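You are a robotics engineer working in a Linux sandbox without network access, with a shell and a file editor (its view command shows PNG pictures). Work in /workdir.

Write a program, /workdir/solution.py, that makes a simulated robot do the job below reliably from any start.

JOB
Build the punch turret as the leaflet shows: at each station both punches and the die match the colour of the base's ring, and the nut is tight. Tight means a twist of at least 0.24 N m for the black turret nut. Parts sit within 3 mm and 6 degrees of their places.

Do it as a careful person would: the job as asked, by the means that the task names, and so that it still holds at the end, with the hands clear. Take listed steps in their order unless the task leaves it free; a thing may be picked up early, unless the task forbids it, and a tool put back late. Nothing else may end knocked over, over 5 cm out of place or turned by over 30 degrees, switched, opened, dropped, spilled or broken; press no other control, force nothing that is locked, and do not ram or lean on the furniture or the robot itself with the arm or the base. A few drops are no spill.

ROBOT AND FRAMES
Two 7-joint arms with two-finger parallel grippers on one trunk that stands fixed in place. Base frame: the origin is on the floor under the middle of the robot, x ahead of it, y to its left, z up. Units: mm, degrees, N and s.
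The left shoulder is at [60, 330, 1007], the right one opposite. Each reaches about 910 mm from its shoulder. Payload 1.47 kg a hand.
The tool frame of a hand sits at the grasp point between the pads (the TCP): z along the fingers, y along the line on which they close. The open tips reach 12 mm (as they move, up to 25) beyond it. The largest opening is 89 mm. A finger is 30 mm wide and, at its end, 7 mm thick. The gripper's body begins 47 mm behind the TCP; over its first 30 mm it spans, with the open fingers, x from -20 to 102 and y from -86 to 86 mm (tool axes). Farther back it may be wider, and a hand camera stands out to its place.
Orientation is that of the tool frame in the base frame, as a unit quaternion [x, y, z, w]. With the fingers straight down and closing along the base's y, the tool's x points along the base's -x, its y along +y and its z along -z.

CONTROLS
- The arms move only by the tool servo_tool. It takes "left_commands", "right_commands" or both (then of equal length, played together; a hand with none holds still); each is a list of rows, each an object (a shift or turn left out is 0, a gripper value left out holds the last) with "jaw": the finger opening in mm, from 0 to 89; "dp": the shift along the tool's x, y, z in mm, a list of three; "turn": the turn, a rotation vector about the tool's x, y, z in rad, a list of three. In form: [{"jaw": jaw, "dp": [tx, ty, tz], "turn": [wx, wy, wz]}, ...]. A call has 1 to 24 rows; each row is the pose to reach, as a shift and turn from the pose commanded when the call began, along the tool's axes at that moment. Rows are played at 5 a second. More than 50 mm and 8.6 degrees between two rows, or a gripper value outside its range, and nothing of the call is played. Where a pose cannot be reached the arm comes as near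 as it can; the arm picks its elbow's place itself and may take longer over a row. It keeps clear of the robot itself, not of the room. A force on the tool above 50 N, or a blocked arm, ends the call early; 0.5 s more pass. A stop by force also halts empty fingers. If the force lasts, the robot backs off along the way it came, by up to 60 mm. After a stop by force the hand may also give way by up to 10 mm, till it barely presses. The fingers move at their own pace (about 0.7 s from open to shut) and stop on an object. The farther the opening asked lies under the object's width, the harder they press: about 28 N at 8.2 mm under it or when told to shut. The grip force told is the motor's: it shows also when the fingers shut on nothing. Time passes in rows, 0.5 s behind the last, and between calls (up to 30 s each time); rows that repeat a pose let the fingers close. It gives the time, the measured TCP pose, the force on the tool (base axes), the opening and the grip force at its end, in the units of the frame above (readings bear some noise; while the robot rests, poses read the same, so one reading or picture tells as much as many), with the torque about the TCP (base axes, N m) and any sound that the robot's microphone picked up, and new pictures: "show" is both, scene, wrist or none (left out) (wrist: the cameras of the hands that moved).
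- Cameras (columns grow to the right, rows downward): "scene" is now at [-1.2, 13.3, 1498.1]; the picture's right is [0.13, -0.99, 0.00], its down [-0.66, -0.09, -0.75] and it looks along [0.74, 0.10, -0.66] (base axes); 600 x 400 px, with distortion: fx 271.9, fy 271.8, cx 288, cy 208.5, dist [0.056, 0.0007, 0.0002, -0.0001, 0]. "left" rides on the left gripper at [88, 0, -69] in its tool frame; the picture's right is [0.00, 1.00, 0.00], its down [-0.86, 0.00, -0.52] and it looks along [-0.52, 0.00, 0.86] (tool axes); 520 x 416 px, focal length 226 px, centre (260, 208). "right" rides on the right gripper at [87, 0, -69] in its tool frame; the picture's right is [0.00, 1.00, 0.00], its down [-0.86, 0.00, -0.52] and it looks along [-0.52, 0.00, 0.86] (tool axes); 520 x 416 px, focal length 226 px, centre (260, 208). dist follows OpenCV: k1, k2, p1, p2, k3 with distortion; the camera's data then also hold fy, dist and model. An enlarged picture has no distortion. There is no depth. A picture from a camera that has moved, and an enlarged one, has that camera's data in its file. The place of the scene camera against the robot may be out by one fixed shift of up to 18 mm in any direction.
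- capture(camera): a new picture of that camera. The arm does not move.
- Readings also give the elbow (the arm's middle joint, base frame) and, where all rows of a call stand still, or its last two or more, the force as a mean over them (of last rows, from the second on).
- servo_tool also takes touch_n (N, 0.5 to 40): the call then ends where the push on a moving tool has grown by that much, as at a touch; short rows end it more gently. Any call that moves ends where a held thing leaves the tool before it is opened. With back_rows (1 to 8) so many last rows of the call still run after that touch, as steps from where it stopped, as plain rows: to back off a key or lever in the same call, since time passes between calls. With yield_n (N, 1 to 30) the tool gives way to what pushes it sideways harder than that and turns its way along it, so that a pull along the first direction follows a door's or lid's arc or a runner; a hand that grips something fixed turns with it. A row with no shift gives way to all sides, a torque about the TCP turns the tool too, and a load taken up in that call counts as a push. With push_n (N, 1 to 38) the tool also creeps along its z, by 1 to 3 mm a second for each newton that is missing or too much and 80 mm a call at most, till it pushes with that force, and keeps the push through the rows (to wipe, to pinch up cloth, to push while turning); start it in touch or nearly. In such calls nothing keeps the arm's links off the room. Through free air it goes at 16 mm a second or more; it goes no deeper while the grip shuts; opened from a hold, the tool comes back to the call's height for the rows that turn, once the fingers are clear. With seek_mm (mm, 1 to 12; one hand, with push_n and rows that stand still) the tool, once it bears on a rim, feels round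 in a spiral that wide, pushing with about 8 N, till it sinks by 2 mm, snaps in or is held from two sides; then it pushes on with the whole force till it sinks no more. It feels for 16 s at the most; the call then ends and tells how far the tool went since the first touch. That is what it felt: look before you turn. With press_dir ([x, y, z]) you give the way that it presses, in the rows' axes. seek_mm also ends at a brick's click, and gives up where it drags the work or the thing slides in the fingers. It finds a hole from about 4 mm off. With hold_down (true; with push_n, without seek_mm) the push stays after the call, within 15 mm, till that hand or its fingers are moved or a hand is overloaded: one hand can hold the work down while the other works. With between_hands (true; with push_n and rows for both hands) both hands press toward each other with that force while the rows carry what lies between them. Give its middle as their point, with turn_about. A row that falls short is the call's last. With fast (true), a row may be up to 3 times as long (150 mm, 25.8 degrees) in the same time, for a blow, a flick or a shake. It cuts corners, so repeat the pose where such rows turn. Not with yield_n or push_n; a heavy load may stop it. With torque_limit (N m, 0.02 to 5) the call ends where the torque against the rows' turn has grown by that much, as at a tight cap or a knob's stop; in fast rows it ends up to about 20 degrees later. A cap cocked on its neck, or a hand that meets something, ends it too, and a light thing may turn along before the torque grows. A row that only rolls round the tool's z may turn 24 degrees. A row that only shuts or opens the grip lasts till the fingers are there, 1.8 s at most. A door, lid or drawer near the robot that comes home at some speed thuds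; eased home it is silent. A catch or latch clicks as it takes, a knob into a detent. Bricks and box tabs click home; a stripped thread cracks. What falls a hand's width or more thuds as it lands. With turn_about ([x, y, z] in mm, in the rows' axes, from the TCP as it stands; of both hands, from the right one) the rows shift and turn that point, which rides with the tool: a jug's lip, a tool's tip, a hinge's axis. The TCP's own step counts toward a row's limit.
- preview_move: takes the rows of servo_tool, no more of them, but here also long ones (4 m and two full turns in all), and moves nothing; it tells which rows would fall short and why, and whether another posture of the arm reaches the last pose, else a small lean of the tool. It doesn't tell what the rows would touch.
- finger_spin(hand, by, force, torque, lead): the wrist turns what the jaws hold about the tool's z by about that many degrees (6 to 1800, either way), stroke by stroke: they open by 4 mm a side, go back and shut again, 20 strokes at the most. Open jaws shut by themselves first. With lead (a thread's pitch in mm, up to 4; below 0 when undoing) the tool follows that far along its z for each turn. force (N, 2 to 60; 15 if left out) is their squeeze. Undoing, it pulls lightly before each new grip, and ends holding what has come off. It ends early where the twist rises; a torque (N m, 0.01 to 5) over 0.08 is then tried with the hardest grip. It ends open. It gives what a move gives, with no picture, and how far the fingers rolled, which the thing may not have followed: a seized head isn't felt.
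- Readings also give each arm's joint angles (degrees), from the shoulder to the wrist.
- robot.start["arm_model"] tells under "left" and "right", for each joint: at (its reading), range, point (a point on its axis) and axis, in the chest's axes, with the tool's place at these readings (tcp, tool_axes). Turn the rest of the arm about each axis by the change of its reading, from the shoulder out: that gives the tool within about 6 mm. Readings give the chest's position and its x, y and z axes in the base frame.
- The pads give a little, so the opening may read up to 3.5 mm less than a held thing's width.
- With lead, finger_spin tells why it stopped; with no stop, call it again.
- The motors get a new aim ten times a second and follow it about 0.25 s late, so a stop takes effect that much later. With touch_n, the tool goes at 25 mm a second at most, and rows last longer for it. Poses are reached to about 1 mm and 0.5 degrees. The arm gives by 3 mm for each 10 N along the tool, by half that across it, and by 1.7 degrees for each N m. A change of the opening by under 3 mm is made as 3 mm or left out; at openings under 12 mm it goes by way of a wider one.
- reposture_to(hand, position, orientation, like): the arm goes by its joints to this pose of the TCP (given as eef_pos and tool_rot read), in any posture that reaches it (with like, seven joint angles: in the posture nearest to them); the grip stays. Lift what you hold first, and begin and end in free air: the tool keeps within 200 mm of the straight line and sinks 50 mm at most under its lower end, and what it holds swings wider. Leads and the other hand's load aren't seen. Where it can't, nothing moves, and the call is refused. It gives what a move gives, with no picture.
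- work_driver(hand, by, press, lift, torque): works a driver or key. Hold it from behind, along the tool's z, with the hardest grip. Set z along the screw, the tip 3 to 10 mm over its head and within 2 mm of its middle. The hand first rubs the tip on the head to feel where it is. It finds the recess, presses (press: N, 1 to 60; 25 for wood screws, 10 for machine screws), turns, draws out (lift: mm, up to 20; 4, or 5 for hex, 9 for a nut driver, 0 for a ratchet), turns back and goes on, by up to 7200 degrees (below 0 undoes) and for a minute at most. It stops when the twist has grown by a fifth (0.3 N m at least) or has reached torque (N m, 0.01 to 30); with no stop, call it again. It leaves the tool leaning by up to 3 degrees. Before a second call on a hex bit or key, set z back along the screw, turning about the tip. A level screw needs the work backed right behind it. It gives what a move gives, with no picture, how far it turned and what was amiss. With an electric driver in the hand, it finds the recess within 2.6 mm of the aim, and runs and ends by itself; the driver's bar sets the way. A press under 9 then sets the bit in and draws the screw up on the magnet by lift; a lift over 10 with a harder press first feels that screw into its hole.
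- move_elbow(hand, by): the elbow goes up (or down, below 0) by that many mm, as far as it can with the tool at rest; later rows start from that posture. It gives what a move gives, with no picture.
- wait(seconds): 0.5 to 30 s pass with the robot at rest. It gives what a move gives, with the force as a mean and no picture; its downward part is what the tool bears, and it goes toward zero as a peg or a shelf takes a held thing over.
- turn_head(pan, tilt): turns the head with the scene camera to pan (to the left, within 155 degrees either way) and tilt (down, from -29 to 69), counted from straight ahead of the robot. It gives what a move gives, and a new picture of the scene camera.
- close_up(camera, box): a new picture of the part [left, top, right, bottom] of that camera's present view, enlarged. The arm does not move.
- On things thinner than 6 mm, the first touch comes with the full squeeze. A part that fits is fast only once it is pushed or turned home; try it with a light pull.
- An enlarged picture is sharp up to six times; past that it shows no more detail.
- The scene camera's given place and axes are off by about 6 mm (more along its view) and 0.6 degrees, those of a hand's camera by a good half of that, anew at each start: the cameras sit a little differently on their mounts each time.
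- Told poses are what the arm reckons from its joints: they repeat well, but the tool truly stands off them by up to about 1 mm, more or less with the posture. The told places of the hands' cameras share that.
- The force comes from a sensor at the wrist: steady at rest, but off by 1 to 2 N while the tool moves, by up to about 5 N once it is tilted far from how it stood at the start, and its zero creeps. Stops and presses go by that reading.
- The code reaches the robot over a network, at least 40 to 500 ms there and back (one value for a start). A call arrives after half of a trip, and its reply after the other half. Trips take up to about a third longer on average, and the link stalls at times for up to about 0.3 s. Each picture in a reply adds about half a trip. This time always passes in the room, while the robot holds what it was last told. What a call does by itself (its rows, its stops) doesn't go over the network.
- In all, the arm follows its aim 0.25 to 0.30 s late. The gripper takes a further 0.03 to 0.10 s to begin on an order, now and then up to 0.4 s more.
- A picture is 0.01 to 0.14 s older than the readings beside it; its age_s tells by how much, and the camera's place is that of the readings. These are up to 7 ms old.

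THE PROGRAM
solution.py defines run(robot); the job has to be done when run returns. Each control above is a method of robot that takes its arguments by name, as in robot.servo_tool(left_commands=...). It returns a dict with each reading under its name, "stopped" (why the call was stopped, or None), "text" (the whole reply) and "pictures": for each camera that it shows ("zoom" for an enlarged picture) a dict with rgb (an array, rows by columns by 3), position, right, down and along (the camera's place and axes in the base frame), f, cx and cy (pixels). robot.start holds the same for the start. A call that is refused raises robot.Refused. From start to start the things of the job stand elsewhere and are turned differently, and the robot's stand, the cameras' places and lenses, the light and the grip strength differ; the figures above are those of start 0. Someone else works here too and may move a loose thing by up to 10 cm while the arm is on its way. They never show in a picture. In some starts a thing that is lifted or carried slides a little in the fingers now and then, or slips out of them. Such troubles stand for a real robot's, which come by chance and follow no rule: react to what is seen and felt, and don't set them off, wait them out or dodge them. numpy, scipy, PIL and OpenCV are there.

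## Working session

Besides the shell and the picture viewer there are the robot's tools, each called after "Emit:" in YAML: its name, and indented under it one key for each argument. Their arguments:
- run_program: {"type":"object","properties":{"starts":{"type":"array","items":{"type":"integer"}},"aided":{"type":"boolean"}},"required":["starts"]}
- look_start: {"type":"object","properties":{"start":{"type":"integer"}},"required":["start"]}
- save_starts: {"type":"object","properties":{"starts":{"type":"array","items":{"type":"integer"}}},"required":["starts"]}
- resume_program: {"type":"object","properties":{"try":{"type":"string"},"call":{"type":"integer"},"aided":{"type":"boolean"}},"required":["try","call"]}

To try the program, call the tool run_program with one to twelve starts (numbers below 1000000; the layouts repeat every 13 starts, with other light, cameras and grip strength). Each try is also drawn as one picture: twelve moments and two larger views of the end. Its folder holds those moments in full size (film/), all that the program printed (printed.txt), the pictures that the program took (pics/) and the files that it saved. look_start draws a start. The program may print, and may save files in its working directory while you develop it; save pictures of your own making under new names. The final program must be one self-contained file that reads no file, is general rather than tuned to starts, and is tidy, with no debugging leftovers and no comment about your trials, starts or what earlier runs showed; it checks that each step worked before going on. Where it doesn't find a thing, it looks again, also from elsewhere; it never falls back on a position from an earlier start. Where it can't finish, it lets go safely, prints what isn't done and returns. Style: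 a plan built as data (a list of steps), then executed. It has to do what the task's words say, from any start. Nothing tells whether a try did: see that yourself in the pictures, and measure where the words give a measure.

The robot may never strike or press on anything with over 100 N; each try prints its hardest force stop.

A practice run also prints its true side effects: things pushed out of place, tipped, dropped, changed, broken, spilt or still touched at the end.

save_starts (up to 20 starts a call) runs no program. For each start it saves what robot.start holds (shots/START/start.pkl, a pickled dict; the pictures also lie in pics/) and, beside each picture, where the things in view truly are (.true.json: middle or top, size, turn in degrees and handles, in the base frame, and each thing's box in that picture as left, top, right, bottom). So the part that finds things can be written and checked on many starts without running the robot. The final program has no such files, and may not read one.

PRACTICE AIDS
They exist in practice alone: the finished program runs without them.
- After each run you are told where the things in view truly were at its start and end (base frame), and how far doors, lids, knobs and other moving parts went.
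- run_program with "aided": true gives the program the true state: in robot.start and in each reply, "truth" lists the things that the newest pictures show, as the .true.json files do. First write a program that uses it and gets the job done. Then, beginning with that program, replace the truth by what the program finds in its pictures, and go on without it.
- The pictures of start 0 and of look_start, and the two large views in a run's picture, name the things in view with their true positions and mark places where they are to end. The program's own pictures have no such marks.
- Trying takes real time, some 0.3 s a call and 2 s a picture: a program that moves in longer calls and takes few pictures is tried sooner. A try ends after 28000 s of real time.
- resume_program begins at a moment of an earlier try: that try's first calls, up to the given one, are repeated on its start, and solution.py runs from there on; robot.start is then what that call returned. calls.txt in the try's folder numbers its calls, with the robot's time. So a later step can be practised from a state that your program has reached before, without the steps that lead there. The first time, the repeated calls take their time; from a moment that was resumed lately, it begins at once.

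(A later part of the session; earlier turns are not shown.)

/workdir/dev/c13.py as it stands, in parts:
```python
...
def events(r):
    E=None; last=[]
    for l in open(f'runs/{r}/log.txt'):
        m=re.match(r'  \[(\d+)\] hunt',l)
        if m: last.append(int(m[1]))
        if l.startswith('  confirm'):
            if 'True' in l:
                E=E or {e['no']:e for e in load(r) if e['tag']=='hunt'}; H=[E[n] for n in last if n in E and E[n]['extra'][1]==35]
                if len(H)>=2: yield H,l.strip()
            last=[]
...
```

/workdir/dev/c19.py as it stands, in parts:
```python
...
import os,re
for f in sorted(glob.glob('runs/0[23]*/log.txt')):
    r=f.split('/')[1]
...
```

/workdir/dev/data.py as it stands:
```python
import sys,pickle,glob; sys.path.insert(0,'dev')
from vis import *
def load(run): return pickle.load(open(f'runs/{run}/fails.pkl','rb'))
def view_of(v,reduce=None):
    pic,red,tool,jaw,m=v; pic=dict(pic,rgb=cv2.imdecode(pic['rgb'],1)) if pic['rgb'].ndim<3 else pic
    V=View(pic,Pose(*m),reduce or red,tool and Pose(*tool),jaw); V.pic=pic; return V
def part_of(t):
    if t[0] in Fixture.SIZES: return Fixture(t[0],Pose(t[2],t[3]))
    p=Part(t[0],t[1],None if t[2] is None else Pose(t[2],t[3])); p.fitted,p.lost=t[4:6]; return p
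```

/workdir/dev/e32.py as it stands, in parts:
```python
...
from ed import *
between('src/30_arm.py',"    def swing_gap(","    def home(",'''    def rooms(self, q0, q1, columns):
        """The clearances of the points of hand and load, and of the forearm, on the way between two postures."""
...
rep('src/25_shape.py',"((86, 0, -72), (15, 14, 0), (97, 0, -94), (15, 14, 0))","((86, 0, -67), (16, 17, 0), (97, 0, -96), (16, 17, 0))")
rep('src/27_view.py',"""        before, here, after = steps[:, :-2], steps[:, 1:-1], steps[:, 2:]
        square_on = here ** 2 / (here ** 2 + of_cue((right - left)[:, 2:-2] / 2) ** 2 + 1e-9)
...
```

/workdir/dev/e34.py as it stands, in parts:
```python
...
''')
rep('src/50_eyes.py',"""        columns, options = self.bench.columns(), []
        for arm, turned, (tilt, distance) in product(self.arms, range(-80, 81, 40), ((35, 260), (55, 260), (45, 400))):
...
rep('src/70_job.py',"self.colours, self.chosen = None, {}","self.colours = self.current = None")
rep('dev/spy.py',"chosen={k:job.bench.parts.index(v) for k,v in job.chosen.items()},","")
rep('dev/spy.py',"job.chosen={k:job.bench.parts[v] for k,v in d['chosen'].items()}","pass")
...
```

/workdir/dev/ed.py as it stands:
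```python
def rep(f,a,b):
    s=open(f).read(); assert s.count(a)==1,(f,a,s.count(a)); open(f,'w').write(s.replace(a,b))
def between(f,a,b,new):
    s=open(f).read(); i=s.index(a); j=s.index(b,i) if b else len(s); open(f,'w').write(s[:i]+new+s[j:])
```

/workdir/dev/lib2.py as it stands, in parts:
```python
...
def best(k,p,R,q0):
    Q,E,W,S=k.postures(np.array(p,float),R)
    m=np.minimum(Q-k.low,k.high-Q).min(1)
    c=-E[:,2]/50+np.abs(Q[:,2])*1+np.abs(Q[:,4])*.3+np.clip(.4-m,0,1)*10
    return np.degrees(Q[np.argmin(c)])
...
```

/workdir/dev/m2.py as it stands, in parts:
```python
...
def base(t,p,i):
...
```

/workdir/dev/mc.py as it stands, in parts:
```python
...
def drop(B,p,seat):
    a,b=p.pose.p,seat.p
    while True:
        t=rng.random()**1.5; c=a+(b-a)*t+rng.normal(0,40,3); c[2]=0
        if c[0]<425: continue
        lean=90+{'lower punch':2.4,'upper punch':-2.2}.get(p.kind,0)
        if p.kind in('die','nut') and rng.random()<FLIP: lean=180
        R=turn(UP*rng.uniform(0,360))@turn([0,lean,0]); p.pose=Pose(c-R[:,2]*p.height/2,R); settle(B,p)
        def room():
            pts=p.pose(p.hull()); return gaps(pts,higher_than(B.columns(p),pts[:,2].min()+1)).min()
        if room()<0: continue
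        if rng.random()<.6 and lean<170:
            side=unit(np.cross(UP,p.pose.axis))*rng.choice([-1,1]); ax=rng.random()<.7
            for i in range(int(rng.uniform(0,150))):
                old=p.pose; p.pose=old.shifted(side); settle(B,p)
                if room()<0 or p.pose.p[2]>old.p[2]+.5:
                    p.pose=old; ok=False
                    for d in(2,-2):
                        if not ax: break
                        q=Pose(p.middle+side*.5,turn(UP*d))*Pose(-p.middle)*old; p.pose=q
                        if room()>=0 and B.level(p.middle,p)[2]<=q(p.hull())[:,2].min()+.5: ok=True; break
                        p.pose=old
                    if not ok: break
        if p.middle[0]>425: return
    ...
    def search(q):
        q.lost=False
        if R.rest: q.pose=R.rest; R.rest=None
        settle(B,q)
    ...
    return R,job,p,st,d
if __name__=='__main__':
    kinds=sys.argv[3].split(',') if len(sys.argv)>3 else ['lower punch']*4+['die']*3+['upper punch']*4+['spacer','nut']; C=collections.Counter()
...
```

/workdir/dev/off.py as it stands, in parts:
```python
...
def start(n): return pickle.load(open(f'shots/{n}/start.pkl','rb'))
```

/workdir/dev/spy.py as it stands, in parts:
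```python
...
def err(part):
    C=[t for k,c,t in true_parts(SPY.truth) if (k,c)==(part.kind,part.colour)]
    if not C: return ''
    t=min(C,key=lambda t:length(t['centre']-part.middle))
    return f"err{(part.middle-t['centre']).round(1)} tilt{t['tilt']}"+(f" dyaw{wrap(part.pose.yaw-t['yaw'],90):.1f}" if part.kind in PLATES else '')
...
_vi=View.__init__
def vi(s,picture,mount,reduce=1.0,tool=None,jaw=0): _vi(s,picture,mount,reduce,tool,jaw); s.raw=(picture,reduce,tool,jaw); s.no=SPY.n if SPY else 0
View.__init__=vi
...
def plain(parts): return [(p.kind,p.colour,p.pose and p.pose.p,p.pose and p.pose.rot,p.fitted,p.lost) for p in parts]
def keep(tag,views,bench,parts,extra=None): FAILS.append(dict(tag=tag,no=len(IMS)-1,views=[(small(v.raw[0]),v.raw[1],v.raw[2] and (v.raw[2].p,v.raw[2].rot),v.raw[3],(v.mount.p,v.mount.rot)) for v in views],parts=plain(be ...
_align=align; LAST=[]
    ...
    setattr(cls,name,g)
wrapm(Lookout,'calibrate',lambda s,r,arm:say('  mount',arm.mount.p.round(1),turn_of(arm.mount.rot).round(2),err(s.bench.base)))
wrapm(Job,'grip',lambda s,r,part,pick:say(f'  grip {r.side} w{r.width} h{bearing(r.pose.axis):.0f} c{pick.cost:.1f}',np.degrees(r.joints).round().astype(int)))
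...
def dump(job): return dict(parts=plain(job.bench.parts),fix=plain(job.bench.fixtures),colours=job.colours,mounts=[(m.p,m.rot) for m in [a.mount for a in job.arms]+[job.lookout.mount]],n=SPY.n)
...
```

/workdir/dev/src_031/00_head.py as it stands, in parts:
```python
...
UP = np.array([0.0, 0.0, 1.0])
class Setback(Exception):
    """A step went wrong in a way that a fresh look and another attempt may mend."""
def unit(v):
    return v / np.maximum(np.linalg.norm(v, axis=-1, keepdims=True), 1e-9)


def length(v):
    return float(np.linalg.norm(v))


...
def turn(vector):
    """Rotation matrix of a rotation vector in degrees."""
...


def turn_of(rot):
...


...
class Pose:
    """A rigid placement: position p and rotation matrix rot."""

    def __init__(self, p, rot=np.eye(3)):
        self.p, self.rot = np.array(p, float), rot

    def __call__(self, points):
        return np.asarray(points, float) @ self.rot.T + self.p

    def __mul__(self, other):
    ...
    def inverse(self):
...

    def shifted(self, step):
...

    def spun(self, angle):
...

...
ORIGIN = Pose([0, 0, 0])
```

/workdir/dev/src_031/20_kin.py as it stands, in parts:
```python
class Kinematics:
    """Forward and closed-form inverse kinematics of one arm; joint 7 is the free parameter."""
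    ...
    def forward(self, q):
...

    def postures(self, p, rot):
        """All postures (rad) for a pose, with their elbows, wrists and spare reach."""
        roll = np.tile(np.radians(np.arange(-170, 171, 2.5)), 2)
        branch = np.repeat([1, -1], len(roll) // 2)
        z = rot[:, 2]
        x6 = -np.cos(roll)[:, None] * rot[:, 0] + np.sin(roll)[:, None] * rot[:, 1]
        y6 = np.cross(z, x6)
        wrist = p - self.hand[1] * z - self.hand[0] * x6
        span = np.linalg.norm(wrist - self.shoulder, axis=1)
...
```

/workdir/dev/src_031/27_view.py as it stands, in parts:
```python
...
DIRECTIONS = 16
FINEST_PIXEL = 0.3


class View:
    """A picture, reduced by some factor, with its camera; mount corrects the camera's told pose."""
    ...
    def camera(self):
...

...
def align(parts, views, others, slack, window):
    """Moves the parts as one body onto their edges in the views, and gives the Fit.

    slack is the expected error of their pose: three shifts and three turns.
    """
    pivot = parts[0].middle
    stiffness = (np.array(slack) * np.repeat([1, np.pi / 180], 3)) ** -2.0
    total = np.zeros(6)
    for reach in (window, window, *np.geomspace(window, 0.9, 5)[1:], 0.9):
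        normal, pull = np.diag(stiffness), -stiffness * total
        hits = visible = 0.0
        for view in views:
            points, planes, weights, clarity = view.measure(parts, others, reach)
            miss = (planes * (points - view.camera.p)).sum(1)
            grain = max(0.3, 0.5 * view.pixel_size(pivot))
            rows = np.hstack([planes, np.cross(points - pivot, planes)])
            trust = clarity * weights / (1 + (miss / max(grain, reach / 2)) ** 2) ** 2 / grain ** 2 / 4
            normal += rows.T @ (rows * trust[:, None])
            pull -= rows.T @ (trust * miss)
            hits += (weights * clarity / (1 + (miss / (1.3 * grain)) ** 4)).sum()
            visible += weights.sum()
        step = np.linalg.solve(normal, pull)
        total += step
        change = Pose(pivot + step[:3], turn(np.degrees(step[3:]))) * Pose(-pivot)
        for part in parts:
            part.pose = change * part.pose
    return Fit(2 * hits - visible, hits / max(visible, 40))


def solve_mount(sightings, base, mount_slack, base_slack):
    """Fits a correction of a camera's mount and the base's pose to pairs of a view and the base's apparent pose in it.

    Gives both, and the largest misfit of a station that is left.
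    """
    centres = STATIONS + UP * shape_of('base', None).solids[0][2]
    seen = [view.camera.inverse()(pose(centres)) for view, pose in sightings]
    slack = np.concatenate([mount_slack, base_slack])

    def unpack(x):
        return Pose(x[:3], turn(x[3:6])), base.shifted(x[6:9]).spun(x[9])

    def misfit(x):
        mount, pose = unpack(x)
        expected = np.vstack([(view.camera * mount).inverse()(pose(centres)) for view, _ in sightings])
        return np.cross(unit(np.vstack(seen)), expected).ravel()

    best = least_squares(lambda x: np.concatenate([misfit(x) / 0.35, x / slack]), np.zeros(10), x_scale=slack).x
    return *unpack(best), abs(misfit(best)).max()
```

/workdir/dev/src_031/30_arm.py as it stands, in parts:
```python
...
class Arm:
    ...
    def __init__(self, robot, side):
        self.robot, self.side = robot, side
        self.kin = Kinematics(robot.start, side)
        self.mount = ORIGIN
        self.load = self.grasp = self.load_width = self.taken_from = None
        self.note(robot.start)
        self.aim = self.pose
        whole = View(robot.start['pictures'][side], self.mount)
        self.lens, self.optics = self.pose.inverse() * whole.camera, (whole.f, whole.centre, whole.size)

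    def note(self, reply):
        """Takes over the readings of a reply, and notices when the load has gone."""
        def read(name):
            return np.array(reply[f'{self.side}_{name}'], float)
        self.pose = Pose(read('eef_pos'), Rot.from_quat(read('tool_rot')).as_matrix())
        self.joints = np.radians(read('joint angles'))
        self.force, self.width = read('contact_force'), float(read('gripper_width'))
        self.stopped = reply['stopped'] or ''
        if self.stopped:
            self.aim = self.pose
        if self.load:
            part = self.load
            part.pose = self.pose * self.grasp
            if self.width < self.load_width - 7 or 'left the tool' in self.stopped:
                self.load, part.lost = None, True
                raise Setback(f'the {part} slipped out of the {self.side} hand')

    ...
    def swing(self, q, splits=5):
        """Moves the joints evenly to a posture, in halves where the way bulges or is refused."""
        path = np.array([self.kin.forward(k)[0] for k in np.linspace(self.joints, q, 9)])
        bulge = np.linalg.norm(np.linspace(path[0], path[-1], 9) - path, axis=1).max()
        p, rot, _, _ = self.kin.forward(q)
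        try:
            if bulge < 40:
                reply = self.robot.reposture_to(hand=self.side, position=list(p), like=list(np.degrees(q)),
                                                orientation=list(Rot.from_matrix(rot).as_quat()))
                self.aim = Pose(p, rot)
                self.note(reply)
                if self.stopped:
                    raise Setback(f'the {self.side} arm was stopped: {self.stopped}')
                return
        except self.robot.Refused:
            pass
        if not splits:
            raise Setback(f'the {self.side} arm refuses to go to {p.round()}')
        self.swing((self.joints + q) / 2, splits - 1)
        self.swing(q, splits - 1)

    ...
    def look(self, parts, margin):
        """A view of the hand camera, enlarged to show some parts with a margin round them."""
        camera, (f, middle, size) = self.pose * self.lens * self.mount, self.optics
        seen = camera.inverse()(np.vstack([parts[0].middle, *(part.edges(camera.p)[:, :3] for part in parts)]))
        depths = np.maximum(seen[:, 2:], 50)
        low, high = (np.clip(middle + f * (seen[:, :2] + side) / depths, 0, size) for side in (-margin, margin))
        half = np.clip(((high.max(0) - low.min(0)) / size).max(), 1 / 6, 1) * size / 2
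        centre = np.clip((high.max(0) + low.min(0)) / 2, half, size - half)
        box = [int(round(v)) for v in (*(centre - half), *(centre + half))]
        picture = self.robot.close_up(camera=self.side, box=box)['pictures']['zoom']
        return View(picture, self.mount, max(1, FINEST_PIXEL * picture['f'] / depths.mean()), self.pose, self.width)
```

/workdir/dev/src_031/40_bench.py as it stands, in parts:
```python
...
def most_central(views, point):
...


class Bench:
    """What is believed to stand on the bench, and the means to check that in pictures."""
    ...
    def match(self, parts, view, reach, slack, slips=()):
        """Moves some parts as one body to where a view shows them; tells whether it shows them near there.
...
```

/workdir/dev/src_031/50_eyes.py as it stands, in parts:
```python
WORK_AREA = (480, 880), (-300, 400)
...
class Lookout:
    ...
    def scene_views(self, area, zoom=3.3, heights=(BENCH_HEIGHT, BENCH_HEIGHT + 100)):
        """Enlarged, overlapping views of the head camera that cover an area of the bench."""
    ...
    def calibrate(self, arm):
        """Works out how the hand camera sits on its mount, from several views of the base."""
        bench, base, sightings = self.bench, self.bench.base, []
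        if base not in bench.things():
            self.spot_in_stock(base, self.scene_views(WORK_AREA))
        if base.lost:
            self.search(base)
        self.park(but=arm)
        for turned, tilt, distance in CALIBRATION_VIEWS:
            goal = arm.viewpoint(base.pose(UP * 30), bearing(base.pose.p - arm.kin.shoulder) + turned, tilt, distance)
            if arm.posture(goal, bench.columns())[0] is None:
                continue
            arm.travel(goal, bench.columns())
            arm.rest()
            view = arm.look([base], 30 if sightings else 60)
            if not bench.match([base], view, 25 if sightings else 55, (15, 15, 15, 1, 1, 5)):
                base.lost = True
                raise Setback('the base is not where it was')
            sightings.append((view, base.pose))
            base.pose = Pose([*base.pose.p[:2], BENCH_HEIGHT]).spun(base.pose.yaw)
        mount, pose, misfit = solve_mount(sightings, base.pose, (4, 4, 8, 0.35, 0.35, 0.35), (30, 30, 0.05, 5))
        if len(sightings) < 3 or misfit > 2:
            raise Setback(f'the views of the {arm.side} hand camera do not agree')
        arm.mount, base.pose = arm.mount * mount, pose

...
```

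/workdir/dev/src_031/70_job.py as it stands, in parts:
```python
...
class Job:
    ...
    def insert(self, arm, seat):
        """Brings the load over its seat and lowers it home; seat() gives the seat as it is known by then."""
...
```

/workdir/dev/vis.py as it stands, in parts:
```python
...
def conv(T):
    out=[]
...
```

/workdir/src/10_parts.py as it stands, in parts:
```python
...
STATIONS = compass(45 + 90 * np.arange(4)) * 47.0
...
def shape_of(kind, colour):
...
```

```bash
cd /workdir && cat > dev/c21.py <<'E'
from data import *
import re,os
def sightings(r):
    E={e['no']:e for e in load(r)[:40] if e['tag']=='match'}; L=open(f'runs/{r}/log.txt').read(); M=[(int(re.match(r'#(\d+)',l)[1]),l.split()[1],np.array(re.search(r'got \[(.*?)\]',l)[1].split(),float)) for l in open(f'runs/{r}/moves.txt')]
    out={}
    for side,a,b in(('right','== 0','== 1'),('left','== 1','== 2')):
        seg=L[L.index(a):L.index(b)].split('SETBACK')[-1]; S=[]
        for no,call in re.findall(r'\[(\d+)\] #(\d+) base',seg):
            e=E[int(no)]; v=view_of(e['views'][0]); v.mount=ORIGIN; q=[q for c,s,q in M if c<int(call) and s==side][-1]; t=[t for t in e['truth'] if 'base' in t['name']][0]
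            v.channels=v.pic=None
            S.append((v.told.p,v.told.rot,e['extra'][4][0][2],e['extra'][4][0][3],np.radians(q),t['centre'],t['yaw']))
        out[side]=S
    return out
if __name__=='__main__':
    D={}
    for f in sorted(glob.glob('runs/0[23]*/log.txt')):
        r=f.split('/')[1]
        if r>='027': D[r]=sightings(r)
    pickle.dump(D,open('dev/cal.pkl','wb'))
E
python3 dev/c21.py; cat > dev/c22.py <<'E'
from data import *
D=pickle.load(open('dev/cal.pkl','rb')); S0=start(0); K={s:Kinematics(S0,s) for s in('left','right')}
C=STATIONS+UP*30
def solve(S,side,js,show=False):
    cams=[Pose(p,R) for p,R,*_ in S]; seen=np.vstack([c.inverse()(Pose(s[2],s[3])(C)) for c,s in zip(cams,S)]); base=Pose([*S[-1][2][:2],890]).spun(Pose(S[-1][2],S[-1][3]).yaw)
    J=[K[side].forward(s[4])[2:] for s in S]
    slack=np.r_[4,4,8,.35,.35,.35,30,30,.05,5,js*np.ones(7)]
    def misfit(x):
        m=Pose(x[:3],turn(x[3:6])); pose=base.shifted(x[6:9]).spun(x[9]); ex=[]
        for c,(pts,ax) in zip(cams,J):
            w=ax*np.radians(x[10:])[:,None]; cc=Pose(c.p+np.cross(w,c.p-pts).sum(0),turn(np.degrees(w.sum(0)))@c.rot)
            ex.append((cc*m).inverse()(pose(C)))
        return np.cross(unit(seen),np.vstack(ex)).ravel()
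    R=least_squares(lambda x:np.r_[misfit(x)/.25,x/slack],np.zeros(17),x_scale=slack); x=R.x
    ev=2*R.cost+np.linalg.slogdet((R.jac*slack).T@(R.jac*slack))[1]
    return x,abs(misfit(x)).max(),ev
if __name__=='__main__':
  for r in D:
    for side in D[r]:
        S=D[r][side]; R=[solve(S,side,js) for js in(1e-4,.03,.1,.3,1)]; b=int(np.argmin([q[2] for q in R]))
        print(r[:3],r[9:],side[0],len(S),'mis',[round(float(q[1]),2) for q in R],'ev',[int(q[2]) for q in R],R[0][0][:6].round(1),R[b][0][:6].round(1),R[b][0][10:].round(2) if b>2 else '')
E
python3 dev/c22.py | sed 's/  */ /g'
```

```text
027 3 r 6 mis [0.23, 0.13, 0.08, 0.07, 0.06] ev [75, 74, 78, 86, 99] [ 1.3 -0.3 3.7 -0.1 0.1 0.1] [ 1.5 -0.6 3.2 -0.1 0.1 0. ] 
027 3 l 6 mis [0.23, 0.18, 0.14, 0.12, 0.11] ev [72, 74, 79, 89, 101] [-0.1 1.2 -2.1 -0.2 -0. 0.1] [-0.1 1.2 -2.1 -0.2 -0. 0.1] 
027 4 r 6 mis [0.32, 0.24, 0.14, 0.13, 0.14] ev [77, 79, 84, 93, 106] [ 1.1 1.2 -9.5 -0.1 -0. -0.1] [ 1.1 1.2 -9.5 -0.1 -0. -0.1] 
027 4 l 5 mis [0.49, 0.23, 0.1, 0.08, 0.1] ev [96, 82, 78, 84, 97] [ 1.4 3.5 4.8 0.1 -0. -0.1] [ 1.8 3.8 5.5 0.2 -0.1 -0. ] 
028 10 r 6 mis [0.69, 0.28, 0.2, 0.17, 0.16] ev [105, 86, 84, 92, 105] [ 0.6 4.1 -2.4 0.5 0. 0.2] [ 1.5 3. -3.7 0.4 -0. -0. ] 
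028 10 l 6 mis [0.48, 0.21, 0.15, 0.14, 0.14] ev [112, 82, 81, 90, 103] [ 1.5 -1.4 3.7 0. 0. -0. ] [ 3.2 -0.4 3.6 0.1 -0.2 -0.1] 
028 11 r 6 mis [0.4, 0.17, 0.1, 0.1, 0.1] ev [98, 80, 81, 91, 104] [ 0.6 2.2 -6.9 -0.4 -0.3 0. ] [-0.4 1.8 -6.8 -0.4 -0.2 0.1] 
028 11 l 5 mis [0.39, 0.19, 0.09, 0.06, 0.06] ev [81, 76, 77, 85, 97] [-3.1 1.8 10.9 -0.2 -0.1 0.1] [-2.8 2.4 10.9 -0.1 -0.2 -0. ] 
028 8 r 6 mis [0.23, 0.21, 0.15, 0.14, 0.12] ev [76, 77, 82, 92, 105] [-0.7 0. -5.7 0.2 -0.1 -0.1] [-0.7 0. -5.7 0.2 -0.1 -0.1] 
028 8 l 6 mis [0.31, 0.23, 0.22, 0.21, 0.21] ev [87, 78, 81, 90, 103] [-2.3 0.2 -0.4 -0.2 -0.1 0. ] [-2.6 0.5 0.2 -0.2 -0.1 -0. ] 
028 9 r 6 mis [0.97, 0.19, 0.15, 0.15, 0.15] ev [180, 90, 83, 92, 105] [0.1 4. 1.2 0.2 0.2 0.3] [ 1.6 2.7 0.1 -0. 0.1 0. ] 
028 9 l 6 mis [0.67, 0.27, 0.14, 0.13, 0.13] ev [106, 84, 82, 90, 103] [ 0.1 2.8 4.8 -0. 0.3 0.2] [ 1.5 2.9 5.1 -0. 0.1 0. ] 
029 14 r 6 mis [0.32, 0.12, 0.07, 0.07, 0.06] ev [82, 74, 79, 89, 102] [ 2.4 1.6 0.8 -0.1 -0.3 0.3] [ 2.4 2.1 0.5 -0. -0.3 0.1] 
029 14 l 5 mis [0.15, 0.11, 0.1, 0.09, 0.08] ev [69, 70, 75, 84, 96] [-0.3 5.1 3.7 0.5 -0. 0. ] [-0.3 5.1 3.7 0.5 -0. 0. ] 
029 15 r 6 mis [0.27, 0.13, 0.14, 0.13, 0.13] ev [79, 76, 82, 91, 105] [ -2.4 1.3 -12.3 -0.1 -0. -0.1] [ -2.8 1.2 -12. -0.1 0. -0.1] 
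029 15 l 5 mis [0.19, 0.15, 0.11, 0.09, 0.09] ev [67, 69, 74, 83, 95] [-0.3 -0.8 4.5 0.1 -0.1 -0.1] [-0.3 -0.8 4.5 0.1 -0.1 -0.1] 
029 18 r 6 mis [0.63, 0.23, 0.12, 0.12, 0.12] ev [100, 83, 81, 90, 103] [-5.6 -0.2 1.7 0.1 0. 0. ] [-5. -1.5 -0.1 -0.1 -0. -0.1] 
029 18 l 6 mis [0.21, 0.18, 0.15, 0.13, 0.11] ev [72, 74, 81, 90, 102] [-2.8 -1.8 6.8 0. 0.3 -0.1] [-2.8 -1.8 6.8 0. 0.3 -0.1] 
029 19 r 6 mis [0.5, 0.3, 0.11, 0.09, 0.08] ev [120, 98, 87, 94, 106] [ 0.4 -2.6 -0.7 0.1 0.5 -0.5] [ 0.8 -2.3 -0.2 0.2 0.4 -0.2] 
029 19 l 6 mis [0.33, 0.17, 0.14, 0.11, 0.11] ev [80, 75, 79, 88, 101] [ 1.6 2.2 0.5 0.2 -0.1 -0.1] [ 1.1 1.8 0.7 0.1 -0.1 -0.1] 
029 20 r 6 mis [0.24, 0.14, 0.13, 0.13, 0.13] ev [75, 74, 80, 90, 103] [ 1.1 -1.2 3.3 0.2 -0.1 0. ] [ 0.5 -1.1 3.6 0.2 0. 0. ] 
029 20 l 6 mis [0.17, 0.16, 0.14, 0.12, 0.12] ev [69, 72, 79, 89, 102] [-2.1 0.7 0. 0.3 0.1 0.1] [-2.1 0.7 0. 0.3 0.1 0.1] 
029 22 r 6 mis [0.52, 0.2, 0.11, 0.08, 0.07] ev [116, 86, 83, 91, 104] [ 5.3 4.1 -6.6 0. -0. -0.2] [ 5.6 3.2 -6.2 -0.1 -0. 0. ] 
029 22 l 6 mis [0.23, 0.11, 0.09, 0.08, 0.07] ev [77, 74, 79, 89, 101] [-0.6 -0.7 -3.1 0.1 -0.5 0. ] [-1. -0.6 -2.6 0.2 -0.5 0. ] 
029 24 r 6 mis [0.11, 0.1, 0.09, 0.09, 0.09] ev [68, 71, 79, 88, 102] [-3.9 -1.3 -2.5 -0.3 0.3 0.2] [-3.9 -1.3 -2.5 -0.3 0.3 0.2] 
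029 24 l 5 mis [0.11, 0.08, 0.06, 0.05, 0.06] ev [65, 68, 73, 82, 95] [-3. 0.7 -3.1 -0.1 -0.2 0.1] [-3. 0.7 -3.1 -0.1 -0.2 0.1] 
029 25 r 6 mis [0.52, 0.14, 0.08, 0.09, 0.08] ev [106, 80, 81, 91, 104] [-1.2 -2.6 1.1 0.3 0.3 0.2] [-0. -3. 0.8 0.3 0.2 0.2] 
029 25 l 6 mis [0.24, 0.16, 0.11, 0.1, 0.1] ev [78, 76, 80, 90, 103] [ 1.4 -0.3 -12.6 0.2 0.3 -0.2] [ 0.8 -0.2 -12.1 0.2 0.3 -0.1] 
030 26 r 6 mis [0.27, 0.21, 0.17, 0.16, 0.16] ev [77, 77, 83, 92, 105] [-3.6 -1.4 -6.1 -0.2 0.4 -0.1] [-3. -1.6 -6.3 -0.3 0.3 -0. ] 
030 26 l 5 mis [0.45, 0.29, 0.17, 0.12, 0.13] ev [104, 90, 79, 84, 96] [-2.2 -0.8 -4. 0.2 0.4 0. ] [-0. -1.9 -3.6 -0. 0.1 0. ] 
030 27 r 6 mis [0.12, 0.08, 0.08, 0.09, 0.09] ev [69, 72, 80, 90, 103] [ 1.1 1.7 -2.5 -0.3 -0.3 -0.2] [ 1.1 1.7 -2.5 -0.3 -0.3 -0.2] 
030 27 l 5 mis [0.18, 0.14, 0.12, 0.11, 0.1] ev [68, 70, 75, 83, 96] [-1.6 0.8 5.5 -0.2 0.1 0. ] [-1.6 0.8 5.5 -0.2 0.1 0. ] 
030 28 r 6 mis [0.16, 0.16, 0.15, 0.16, 0.15] ev [72, 75, 83, 92, 105] [-0.2 0.1 2.8 -0.2 0.3 0.1] [-0.2 0.1 2.8 -0.2 0.3 0.1] 
030 28 l 5 mis [0.14, 0.09, 0.09, 0.08, 0.07] ev [68, 70, 75, 83, 96] [-2.5 1.8 -5. 0.5 0.1 0.1] [-2.5 1.8 -5. 0.5 0.1 0.1] 
030 29 r 6 mis [0.24, 0.16, 0.13, 0.1, 0.09] ev [81, 76, 79, 88, 101] [ 1.5 2.3 -0.3 -0.2 -0.2 -0.3] [ 0.7 2.4 -0.1 -0.1 -0.1 -0.2] 
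030 29 l 6 mis [0.1, 0.1, 0.1, 0.09, 0.09] ev [67, 70, 78, 88, 101] [ 3. -0.5 -6.7 0.1 -0. -0. ] [ 3. -0.5 -6.7 0.1 -0. -0. ] 
030 30 r 6 mis [0.21, 0.15, 0.14, 0.12, 0.09] ev [75, 75, 81, 91, 104] [ 1.6 -3.7 -4.2 -0.2 0.2 0.1] [ 1.6 -3.7 -4.2 -0.2 0.2 0.1] 
030 30 l 5 mis [0.19, 0.14, 0.08, 0.08, 0.08] ev [69, 70, 74, 83, 95] [ 3.8 -1.7 2.9 -0.2 -0.3 -0. ] [ 3.8 -1.7 2.9 -0.2 -0.3 -0. ] 
030 34 r 6 mis [0.16, 0.14, 0.13, 0.12, 0.1] ev [67, 72, 80, 90, 104] [-1.7 -2.9 -2.1 0. 0.2 -0.1] [-1.7 -2.9 -2.1 0. 0.2 -0.1] 
030 34 l 6 mis [0.46, 0.29, 0.23, 0.16, 0.13] ev [91, 86, 88, 93, 104] [-4.3 -2.8 -3. -0.3 0.2 0.4] [-3.8 -2.4 -3. -0.2 0.1 0.3] 
030 36 r 6 mis [0.35, 0.2, 0.15, 0.15, 0.15] ev [85, 81, 86, 96, 110] [-1.1 7.8 -0.9 0.1 -0.3 0.2] [-1.2 7.7 -0.8 0.1 -0.2 0.2] 
030 36 l 5 mis [0.25, 0.12, 0.05, 0.06, 0.06] ev [72, 70, 74, 83, 96] [-2.6 1.8 2.6 0.4 -0. 0. ] [-2.6 1.5 2.9 0.4 0. 0.1] 
030 38 r 6 mis [0.32, 0.18, 0.12, 0.12, 0.11] ev [82, 78, 82, 91, 104] [-3.1 -1.8 -2.3 0. -0.3 -0. ] [-2.9 -1.3 -1.9 0.1 -0.3 -0.1] 
030 38 l 6 mis [0.33, 0.18, 0.11, 0.11, 0.1] ev [79, 77, 81, 90, 102] [ 2.8 -2.4 -5.1 0.1 0. -0.1] [ 2.3 -2.4 -5.3 0.1 0.1 -0. ] 
031 39 r 6 mis [0.91, 0.4, 0.14, 0.1, 0.09] ev [165, 112, 87, 90, 103] [-0.7 -0.9 -4.3 0.1 -0.1 0.1] [-0.7 -1.6 -5.7 -0.1 -0. -0. ] 
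031 39 l 5 mis [0.27, 0.14, 0.06, 0.04, 0.03] ev [74, 71, 73, 82, 94] [-0.2 0.2 -1.8 -0. 0. 0. ] [-0.2 -0.4 -1.7 -0.1 0. 0. ] 
031 41 r 6 mis [0.83, 0.25, 0.16, 0.14, 0.11] ev [165, 97, 85, 92, 104] [ 1.2 2.2 -8.3 0.4 0.4 0. ] [ 1.3 0.3 -8.7 0.2 0.5 -0. ] 
031 41 l 5 mis [0.2, 0.12, 0.08, 0.09, 0.09] ev [69, 70, 74, 83, 96] [-2.7 3.4 -0.2 0.2 -0.1 -0.1] [-2.7 3.4 -0.2 0.2 -0.1 -0.1] 
031 42 r 6 mis [0.32, 0.27, 0.22, 0.19, 0.18] ev [77, 78, 83, 91, 104] [ 0.5 -3.5 1.3 -0. -0.1 0.1] [ 0.5 -3.5 1.3 -0. -0.1 0.1] 
031 42 l 6 mis [0.27, 0.19, 0.19, 0.21, 0.21] ev [77, 76, 81, 90, 103] [ 0.8 1. -1.4 -0. 0.2 -0. ] [ 0.3 0.9 -1.2 -0. 0.3 0. ] 
031 44 r 6 mis [0.8, 0.24, 0.16, 0.15, 0.15] ev [145, 90, 80, 88, 101] [ 1.9 0.4 1.5 0.1 -0.2 0. ] [-0.2 -0.2 1.7 0.1 0.1 0.1] 
031 44 l 6 mis [0.45, 0.21, 0.12, 0.1, 0.09] ev [106, 81, 80, 88, 101] [ 2.7 -3.4 0.6 0.1 0.3 -0.3] [ 3.7 -2.2 1.6 0.3 0.1 -0.1] 
031 45 r 6 mis [0.17, 0.12, 0.11, 0.12, 0.13] ev [72, 73, 80, 90, 103] [-2.1 0.6 -0.4 0.3 -0.1 0.1] [-2.1 0.6 -0.4 0.3 -0.1 0.1] 
031 45 l 5 mis [1.64, 0.7, 0.21, 0.08, 0.06] ev [526, 289, 113, 87, 95] [-13.5 -0.5 3.1 0.1 1.2 2.5] [-2.5 0.8 2.6 -0. 0. 0.1] [ 0.01 0.16 -0.19 -0.27 0.5 0.29 -0.03]
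031 46 r 6 mis [0.17, 0.16, 0.13, 0.1, 0.1] ev [73, 75, 81, 91, 104] [ 1.7 -1.4 1.7 -0.5 0.1 -0. ] [ 1.7 -1.4 1.7 -0.5 0.1 -0. ] 
031 46 l 6 mis [0.19, 0.12, 0.09, 0.08, 0.08] ev [69, 72, 80, 90, 103] [ 4.5 -0.8 9.1 0.2 0. 0. ] [ 4.5 -0.8 9.1 0.2 0. 0. ] 
031 48 r 6 mis [0.2, 0.18, 0.16, 0.16, 0.16] ev [71, 74, 80, 90, 103] [-1. 2.7 -4.7 -0.2 -0.1 -0.1] [-1. 2.7 -4.7 -0.2 -0.1 -0.1] 
031 48 l 6 mis [0.29, 0.25, 0.24, 0.23, 0.21] ev [85, 83, 88, 96, 107] [ 0.5 -4.3 0.2 -0.1 0. 0.2] [ 0.3 -4.4 -0.2 -0.1 0. 0.2] 
031 49 r 6 mis [0.58, 0.17, 0.16, 0.17, 0.17] ev [103, 82, 86, 95, 108] [ 0.5 -3.2 1. -0.6 0.5 0. ] [ 0.3 -2.7 1.2 -0.5 0.5 0.1] 
031 49 l 6 mis [0.28, 0.21, 0.17, 0.16, 0.16] ev [75, 75, 81, 91, 104] [ 3.3 2. -1.1 0.1 -0.2 -0. ] [ 3.3 2. -1.1 0.1 -0.2 -0. ] 
```

```bash
cd /workdir && cat > dev/c23.py <<'E'
from c22 import *
def solve(S,side,js,noise):
    cams=[Pose(p,R) for p,R,*_ in S]; seen=np.vstack([c.inverse()(Pose(s[2],s[3])(C)) for c,s in zip(cams,S)]); base=Pose([*S[-1][2][:2],890]).spun(Pose(S[-1][2],S[-1][3]).yaw)
    J=[K[side].forward(s[4])[2:] for s in S]
    slack=np.r_[3,3,6,.3,.3,.3,30,30,.05,5,js*np.ones(7)]
    def misfit(x):
        m=Pose(x[:3],turn(x[3:6])); pose=base.shifted(x[6:9]).spun(x[9]); ex=[]
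        for c,(pts,ax) in zip(cams,J):
            w=ax*np.radians(x[10:])[:,None]; cc=Pose(c.p+np.cross(w,c.p-pts).sum(0),turn(np.degrees(w.sum(0)))@c.rot)
            ex.append((cc*m).inverse()(pose(C)))
        return np.cross(unit(seen),np.vstack(ex)).ravel()
    R=least_squares(lambda x:np.r_[misfit(x)/noise,x/slack],np.zeros(17),x_scale=slack); x=R.x
    ev=2*R.cost+np.linalg.slogdet((R.jac*slack).T@(R.jac*slack))[1]
    tcp=np.array([0,40,105.]); G=np.zeros((3,17)); G[:,:3]=np.eye(3); G[:,3:6]=np.radians(np.cross(np.eye(3),tcp).T)
    return G@x,np.sqrt(np.diag(G@np.linalg.inv(R.jac.T@R.jac)@G.T)),ev,abs(misfit(x)).max(),x
A=[]
for r in D:
    for side in D[r]:
        S=D[r][side]; R=[solve(S,side,js,.2) for js in(.01,.03,.06,.12,.25,.5)]; w=np.exp(-.5*(np.array([q[2] for q in R])-min(q[2] for q in R)))*[1,2,2,1,.4,.1]; w/=w.sum(); best=w@np.array([q[0] for q in R])
        A.append([solve(S,side,1e-4,.35)[0]-best]+[solve(S,side,js,nz)[0]-best for js,nz in((.05,.2),(.1,.2),(.1,.1),(.15,.2),(.15,.12),(.25,.2))])
        if r.endswith('45'): print(side,best.round(1),np.round(A[-1],1).tolist(),[q[1].round(1).tolist() for q in R])
A=np.array(A); print(np.sqrt((A**2).mean(0)).round(2)); print(abs(A).max(0).round(1))
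E
python3 dev/c23.py
```

```text
right [-2.5  0.1 -0.2] [[0.3, -0.2, -0.0], [-0.1, 0.0, -0.1], [-0.2, -0.0, -0.2], [-0.3, 0.0, -0.2], [-0.2, -0.0, -0.3], [-0.3, 0.0, -0.2], [-0.2, -0.1, -0.3]] [[0.3, 0.2, 0.3], [0.3, 0.3, 0.5], [0.4, 0.3, 0.7], [0.4, 0.4, 0.9], [0.4, 0.4, 1.0], [0.4, 0.4, 1.1]]
left [-2.5  0.9  2.5] [[-9.2, -1.2, 0.8], [-2.1, 0.4, 1.2], [-0.4, 0.3, 0.8], [-0.3, 0.1, 0.3], [-0.1, 0.1, 0.4], [-0.2, 0.0, 0.1], [-0.0, 0.0, 0.0]] [[0.3, 0.2, 0.4], [0.4, 0.3, 0.5], [0.5, 0.4, 0.7], [0.6, 0.5, 0.9], [0.6, 0.6, 1.1], [0.6, 0.6, 1.2]]
[[1.32 0.45 0.49]
 [0.29 0.1  0.2 ]
 [0.16 0.14 0.31]
 [0.2  0.17 0.47]
 [0.17 0.17 0.42]
 [0.2  0.18 0.51]
 [0.19 0.2  0.53]]
[[9.2 1.6 1.7]
 [2.1 0.4 1.2]
 [0.4 0.5 0.8]
 [0.4 0.5 1.2]
 [0.5 0.6 1.1]
 [0.4 0.5 1.2]
 [0.5 0.7 1.4]]
```

```bash
cd /workdir && cat > dev/c24.py <<'E'
import sys; sys.argv=sys.argv[:1]
from c22 import *
import re
src=open('dev/c23.py').read(); exec(src[src.index('def solve'):src.index('A=[]')])
ALL=[]
for r in D:
    X={s:solve(D[r][s],s,.12,.2)[4] for s in D[r]}; X0={s:solve(D[r][s],s,1e-4,.35)[4] for s in D[r]}
    E={e['no']:e for e in load(r)}; L=open(f'runs/{r}/log.txt').read(); L=L[L.index('== 2'):]
    M=[(int(re.match(r'#(\d+)',l)[1]),l.split()[1],np.array(re.search(r'got \[(.*?)\]',l)[1].split(),float),np.array(re.search(r'at \[(.*?)\]',l)[1].split(),float)) for l in open(f'runs/{r}/moves.txt')]
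    R={'left':[],'right':[]}
    for no,call in re.findall(r'\[(\d+)\] #(\d+) ',L):
        e=E.get(int(no))
        if not e or e['tag']!='match' or e['views'][0][2] is None or not e['extra'][2] or e['extra'][3][1]<.6: continue
        pic,_,tool,_,m=e['views'][0]; p=part_of(e['extra'][4][0]); T=[t for t in conv(e['truth']) if (t.kind,t.colour)==(p.kind,p.colour)]
        if not T or p.kind=='upper punch': continue
        t=min(T,key=lambda t:length(t.t['centre']-p.middle))
        if length(t.t['centre']-p.middle)>15: continue
        last={s:[x for x in M if x[0]<int(call) and x[1]==s][-1] for s in R}; side=min(R,key=lambda s:length(last[s][3]-tool[0]))
        told=Pose(pic['position'],Rot.from_matrix(np.array([pic['right'],pic['down'],pic['along']]).T).as_matrix()); seen=(told*Pose(*m)).inverse()(p.middle)
        pts,ax=K[side].forward(np.radians(last[side][2]))[2:]; x=X[side]; w=ax*np.radians(x[10:])[:,None]; cc=Pose(told.p+np.cross(w,told.p-pts).sum(0),turn(np.degrees(w.sum(0)))@told.rot)
        mm=lambda x:Pose(x[:3],turn(x[3:6]))
        R[side].append([length(np.cross(unit(seen),c.inverse()(t.t['centre']))) for c in(told*mm(X0[side]),told*mm(x),cc*mm(x))])
    for s in R:
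        if R[s]: a=np.array(R[s]); ALL.append(np.sqrt((a**2).mean(0))); print(r[:3],r[9:],s[0],len(a),ALL[-1].round(1),end=' | ')
print(); print(np.sqrt((np.array(ALL)**2).mean(0)),np.max(ALL,0))
E
python3 dev/c24.py
```

```text
027 3 l 118 [1.2 1.1 1. ] | 027 3 r 47 [1.1 0.9 0.8] | 027 4 l 33 [1.1 1.1 0.8] | 027 4 r 26 [1.1 1.  2. ] | 028 10 l 80 [1.8 0.8 0.6] | 028 10 r 44 [1.6 1.6 1.6] | 028 11 l 73 [1.5 1.2 1.2] | 028 11 r 42 [0.6 1.2 0.8] | 028 8 l 83 [1.1 1.2 0.7] | 028 8 r 44 [0.8 1.3 1.7] | 028 9 l 67 [1.3 0.7 1.1] | 028 9 r 46 [1.5 0.9 1. ] | 029 14 l 82 [0.9 0.8 1.1] | 029 14 r 51 [0.9 0.8 1.2] | 029 15 l 88 [0.9 1.  0.6] | 029 15 r 48 [0.7 0.5 0.9] | 029 18 l 82 [0.6 0.8 0.5] | 029 18 r 59 [0.9 1.4 0.7] | 029 19 l 78 [0.9 0.8 1.4] | 029 19 r 54 [1.8 1.9 1.1] | 029 20 l 79 [0.6 0.6 0.7] | 029 20 r 52 [0.6 0.5 0.6] | 029 22 l 80 [0.9 0.8 0.8] | 029 22 r 49 [3.  2.6 2.1] | 029 24 l 82 [0.7 0.6 0.7] | 029 24 r 47 [1.  1.1 1.2] | 029 25 l 85 [1.1 1.5 1.5] | 029 25 r 45 [1.6 0.9 0.7] | 030 26 l 78 [1.2 1.6 1.5] | 030 26 r 54 [1.  1.2 1.2] | 030 27 l 80 [1.8 1.4 1.8] | 030 27 r 61 [0.8 0.9 1. ] | 030 28 l 81 [1.1 0.8 0.6] | 030 28 r 54 [0.8 0.9 0.7] | 030 29 l 74 [0.7 0.7 0.7] | 030 29 r 55 [1.1 1.4 1.2] | 030 30 l 77 [0.7 0.9 0.8] | 030 30 r 48 [2.  2.1 1.4] | 030 34 l 81 [1.2 1.  2.6] | 030 34 r 39 [1.9 1.7 1.4] | 030 36 l 82 [1.3 1.  0.8] | 030 36 r 48 [0.9 0.9 0.5] | 030 38 l 65 [1.4 1.  1.8] | 030 38 r 39 [1.  0.9 1.5] | 031 39 l 84 [1.  0.9 1. ] | 031 39 r 49 [1.2 1.1 2.2] | 031 41 l 76 [1.  0.8 0.9] | 031 41 r 52 [1.9 1.2 0.8] | 031 42 l 78 [0.9 0.7 1. ] | 031 42 r 48 [1.1 0.8 0.7] | 031 44 l 74 [1.1 1.1 0.6] | 031 44 r 52 [1.6 2.5 2. ] | 031 45 l 27 [5.1 4.3 2. ] | 031 45 r 25 [1.2 1.1 1.2] | 031 46 l 81 [1.1 1.1 1.1] | 031 46 r 46 [0.7 0.6 0.7] | 031 49 l 80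 [1.  0.7 0.7] | 031 49 r 44 [0.9 0.6 1. ] | 
[1.38 1.28 1.21] [5.12 4.27 2.55]
```

```bash
cd /workdir && python3 - <<'E'
import sys; sys.path.insert(0,'dev')
from ed import *
rep('src/20_kin.py','''    def postures(self, p, rot):''','''    def displacement(self, q, errors):
        """How errors in the joints' readings (rad) put the hand off its told pose."""
        return Pose(*self.forward(q + errors)[:2]) * Pose(*self.forward(q)[:2]).inverse()

    def postures(self, p, rot):''')
between('src/27_view.py','def solve_mount(',None,'''# A view of the base, the base's apparent pose in it, and the camera's displacement by given errors of the joints.
Sighting = namedtuple('Sighting', 'view pose displacement', defaults=[lambda errors: ORIGIN])


def solve_mount(sightings, base, mount_slack, base_slack):
    """Fits a correction of a camera's mount, the errors of the joints' readings and the base's pose to some sightings.

    Gives all three, and the largest misfit of a station that is left.
    """
    centres = STATIONS + UP * shape_of('base', None).solids[0][2]
    seen = unit(np.vstack([view.camera.inverse()(pose(centres)) for view, pose, _ in sightings]))
    slack = np.concatenate([mount_slack, base_slack, 7 * [JOINT_SLACK]])

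    def unpack(x):
        return Pose(x[:3], turn(x[3:6])), np.radians(x[10:]), base.shifted(x[6:9]).spun(x[9])

    def misfit(x):
        mount, errors, pose = unpack(x)
        cameras = [displacement(errors) * view.camera * mount for view, _, displacement in sightings]
        return np.cross(seen, np.vstack([camera.inverse()(pose(centres)) for camera in cameras])).ravel()

    best = least_squares(lambda x: np.concatenate([misfit(x) / 0.2, x / slack]), 0 * slack, x_scale=slack).x
    return *unpack(best), abs(misfit(best)).max()
''')
rep('src/27_view.py','FINEST_PIXEL = 0.3\n','FINEST_PIXEL = 0.3\nJOINT_SLACK = 0.12\n')
rep('src/30_arm.py','''        self.mount = ORIGIN
        self.load =''','''        self.mount, self.joint_errors = ORIGIN, np.zeros(7)
        self.load =''')
rep('src/30_arm.py','''        self.pose = Pose(read('eef_pos'), Rot.from_quat(read('tool_rot')).as_matrix())
        self.joints = np.radians(read('joint angles'))
''','''        self.joints = np.radians(read('joint angles'))
        self.told = Pose(read('eef_pos'), Rot.from_quat(read('tool_rot')).as_matrix())
        self.pose = self.kin.displacement(self.joints, self.joint_errors) * self.told
''')
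rep('src/30_arm.py','''                self.aim = Pose(p, rot)
''','''                self.aim = self.kin.displacement(q, self.joint_errors) * Pose(p, rot)
''')
rep('src/30_arm.py','''        return View(picture, self.mount, max(1, FINEST_PIXEL * picture['f'] / depths.mean()), self.pose, self.width)
''','''        view = View(picture, self.mount, max(1, FINEST_PIXEL * picture['f'] / depths.mean()), self.told, self.width)
        view.told = self.pose * self.told.inverse() * view.told
        return view
''')
rep('src/50_eyes.py','''            sightings.append((view, base.pose))
''','''            sightings.append(Sighting(view, base.pose, partial(arm.kin.displacement, arm.joints)))
''')
between('src/50_eyes.py','        mount, pose, misfit = solve_mount(','        for view in views:\n            view.mount','''        if len(sightings) < 3:
            raise Setback(f'the {arm.side} hand camera cannot see the base from enough sides')
        mount, errors, pose, misfit = solve_mount(sightings, base.pose, (3, 3, 7, 0.3, 0.3, 0.3), (30, 30, 0.05, 5))
        if misfit > 0.8:
            raise Setback(f'the views of the {arm.side} hand camera do not agree')
        arm.mount, arm.joint_errors, base.pose = mount, errors, pose

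    def survey(self):
        """Corrects the head camera by the base, and finds all other parts with it."""
        bench, views = self.bench, self.scene_views(WORK_AREA)
        base, believed = bench.base, bench.base.pose
        view = most_central(views, believed.p)
        if not bench.match([base], view, 45, (20, 20, 20, 1, 1, 5)):
            self.search(base)
            raise Setback('the base is not where it was')
        change, *_ = solve_mount([Sighting(view, base.pose)], believed, (12, 12, 15, 0.5, 0.5, 0.5), 4 * [0.4])
        self.mount, base.pose = self.mount * change, believed
''')
rep('src/50_eyes.py','''"""Works out how the hand camera sits on its mount, from several views of the base."""''','''"""Works out how the hand camera sits on its mount and how the joints read, from several views of the base."""''')
rep('dev/spy.py','(v.mount.p,v.mount.rot)) for v in views]','(lambda m:(m.p,m.rot))(v.told0.inverse()*v.camera)) for v in views]')
rep('dev/spy.py','s.raw=(picture,reduce,tool,jaw);','s.raw=(picture,reduce,tool,jaw); s.told0=s.told;')
rep('dev/spy.py',"turn_of(arm.mount.rot).round(2),err(s.bench.base)))","turn_of(arm.mount.rot).round(2),err(s.bench.base),np.degrees(arm.joint_errors).round(2)))")
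E
sh dev/mk.sh; awk 'length>120' src/*.py; cat > dev/c25.py <<'E'
from c22 import *
import types,time
for r in ['031_start45','031_start39','031_start41','028_start9']:
    for side in D[r]:
        S=[Sighting(types.SimpleNamespace(camera=Pose(s[0],s[1])),Pose(s[2],s[3]),partial(K[side].displacement,s[4])) for s in D[r][side]]; b=Pose([*S[-1].pose.p[:2],890]).spun(S[-1].pose.yaw); t=time.time()
        m,e,p,mis=solve_mount(S,b,(3,3,7,.3,.3,.3),(30,30,.05,5)); print(r,side,m.p.round(1),np.degrees(e).round(2),(p.p-D[r][side][-1][5]).round(1)[:2],round(mis,2),round(time.time()-t,1))
        # a base that moved by 3 mm before the last two views
        S=S[:-2]+[s._replace(pose=s.pose.shifted([2,2.2,0])) for s in S[-2:]]; m2,e,p,mis=solve_mount(S,b,(3,3,7,.3,.3,.3),(30,30,.05,5)); print('   moved',(m2.p-m.p).round(1),round(mis,2))
# head camera replay
for r in ['031_start48','031_start39','031_start45','031_start49']:
    e=[e for e in load(r)[:30] if e['tag']=='match' and e['views'][0][2] is None][0]; v=view_of(e['views'][0]); B=Bench(); B.base.pose=believed=part_of(e['parts'][0]).pose
    print(B.match([B.base],v,45,(20,20,20,1,1,5)),(B.base.pose.p-believed.p).round(1),align([B.base],[v],[],(1,1,1,1,1,1),1)); c,*_,mis=solve_mount([Sighting(v,B.base.pose)],believed,(12,12,15,.5,.5,.5),4*[.4]); print(c.p.round(1),turn_of(c.rot).round(2),mis)
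E
python3 dev/c25.py
```

```text
031_start45 right [-2.6  0.7 -0.7] [-0.    0.02 -0.01 -0.    0.03  0.02  0.03] [-0.2 -1.5] 0.12 0.1
   moved [-1.4 -3.7 -1.5] 1.3
031_start45 left [-2.7  1.1  3.2] [-0.    0.09 -0.1  -0.24  0.5   0.27 -0.02] [-0.9 -2.2] 0.13 0.1
   moved [-5.1  0.5 -0.4] 0.72
031_start39 right [-0.9 -1.4 -5.6] [-0.    0.21  0.18 -0.08 -0.05  0.03 -0.03] [-1.5  2.1] 0.1 0.1
   moved [-2.9  0.4  0.9] 1.58
031_start39 left [ 0.4 -0.9 -2. ] [ 0.   -0.01 -0.05  0.02  0.06 -0.05 -0.  ] [0.8 0.4] 0.05 0.2
   moved [-5.1  0.4  1.2] 0.83
031_start41 right [ 1.3  0.2 -8.8] [ 0.    0.08  0.03 -0.01 -0.05 -0.13 -0.06] [-0.8 -0.3] 0.15 0.1
   moved [-3.1 -5.6 -7.4] 1.21
031_start41 left [-3.   2.9 -0.8] [ 0.    0.01  0.02  0.06  0.01 -0.03 -0.  ] [-0.9 -0.3] 0.09 0.1
   moved [-5.3  0.3 -0.7] 0.85
028_start9 right [ 1.6  2.6 -0.1] [ 0.    0.07  0.07  0.06 -0.09 -0.06 -0.01] [-1.1 -0.5] 0.15 0.1
   moved [-1.5 -7.2 -8. ] 0.87
028_start9 left [1.5 3.  5.2] [-0.   -0.07 -0.09 -0.01  0.08  0.02  0.02] [0.8 1.2] 0.13 0.1
   moved [-4.7  3.   6.1] 1.33
True [ 15.4  -0.9 -14.1] Fit(evidence=np.float64(674.1962442115271), share=np.float64(0.9249741675549105))
[  1.4   3.7 -20.9] [ 0.29 -0.25 -0.44] 0.045225167097704855
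True [ 2.5  7.2 -0.1] Fit(evidence=np.float64(745.1596473206522), share=np.float64(0.9528701253271568))
[ 2.3  1.1 -2.2] [-0.05  0.35  0.25] 0.027996939623626815
True [ 1.3 -3.5  8.4] Fit(evidence=np.float64(680.5355000698876), share=np.float64(0.9558198976309663))
[-11.7   1.7   5.3] [-0.39  0.61  0.81] 0.11105452104291658
True [ 3.  -3.5  5.7] Fit(evidence=np.float64(742.3794077855357), share=np.float64(0.9583739256429973))
[-2.7  3.1  2.2] [-0.17 -0.08  0.14] 0.019267884798387147
```

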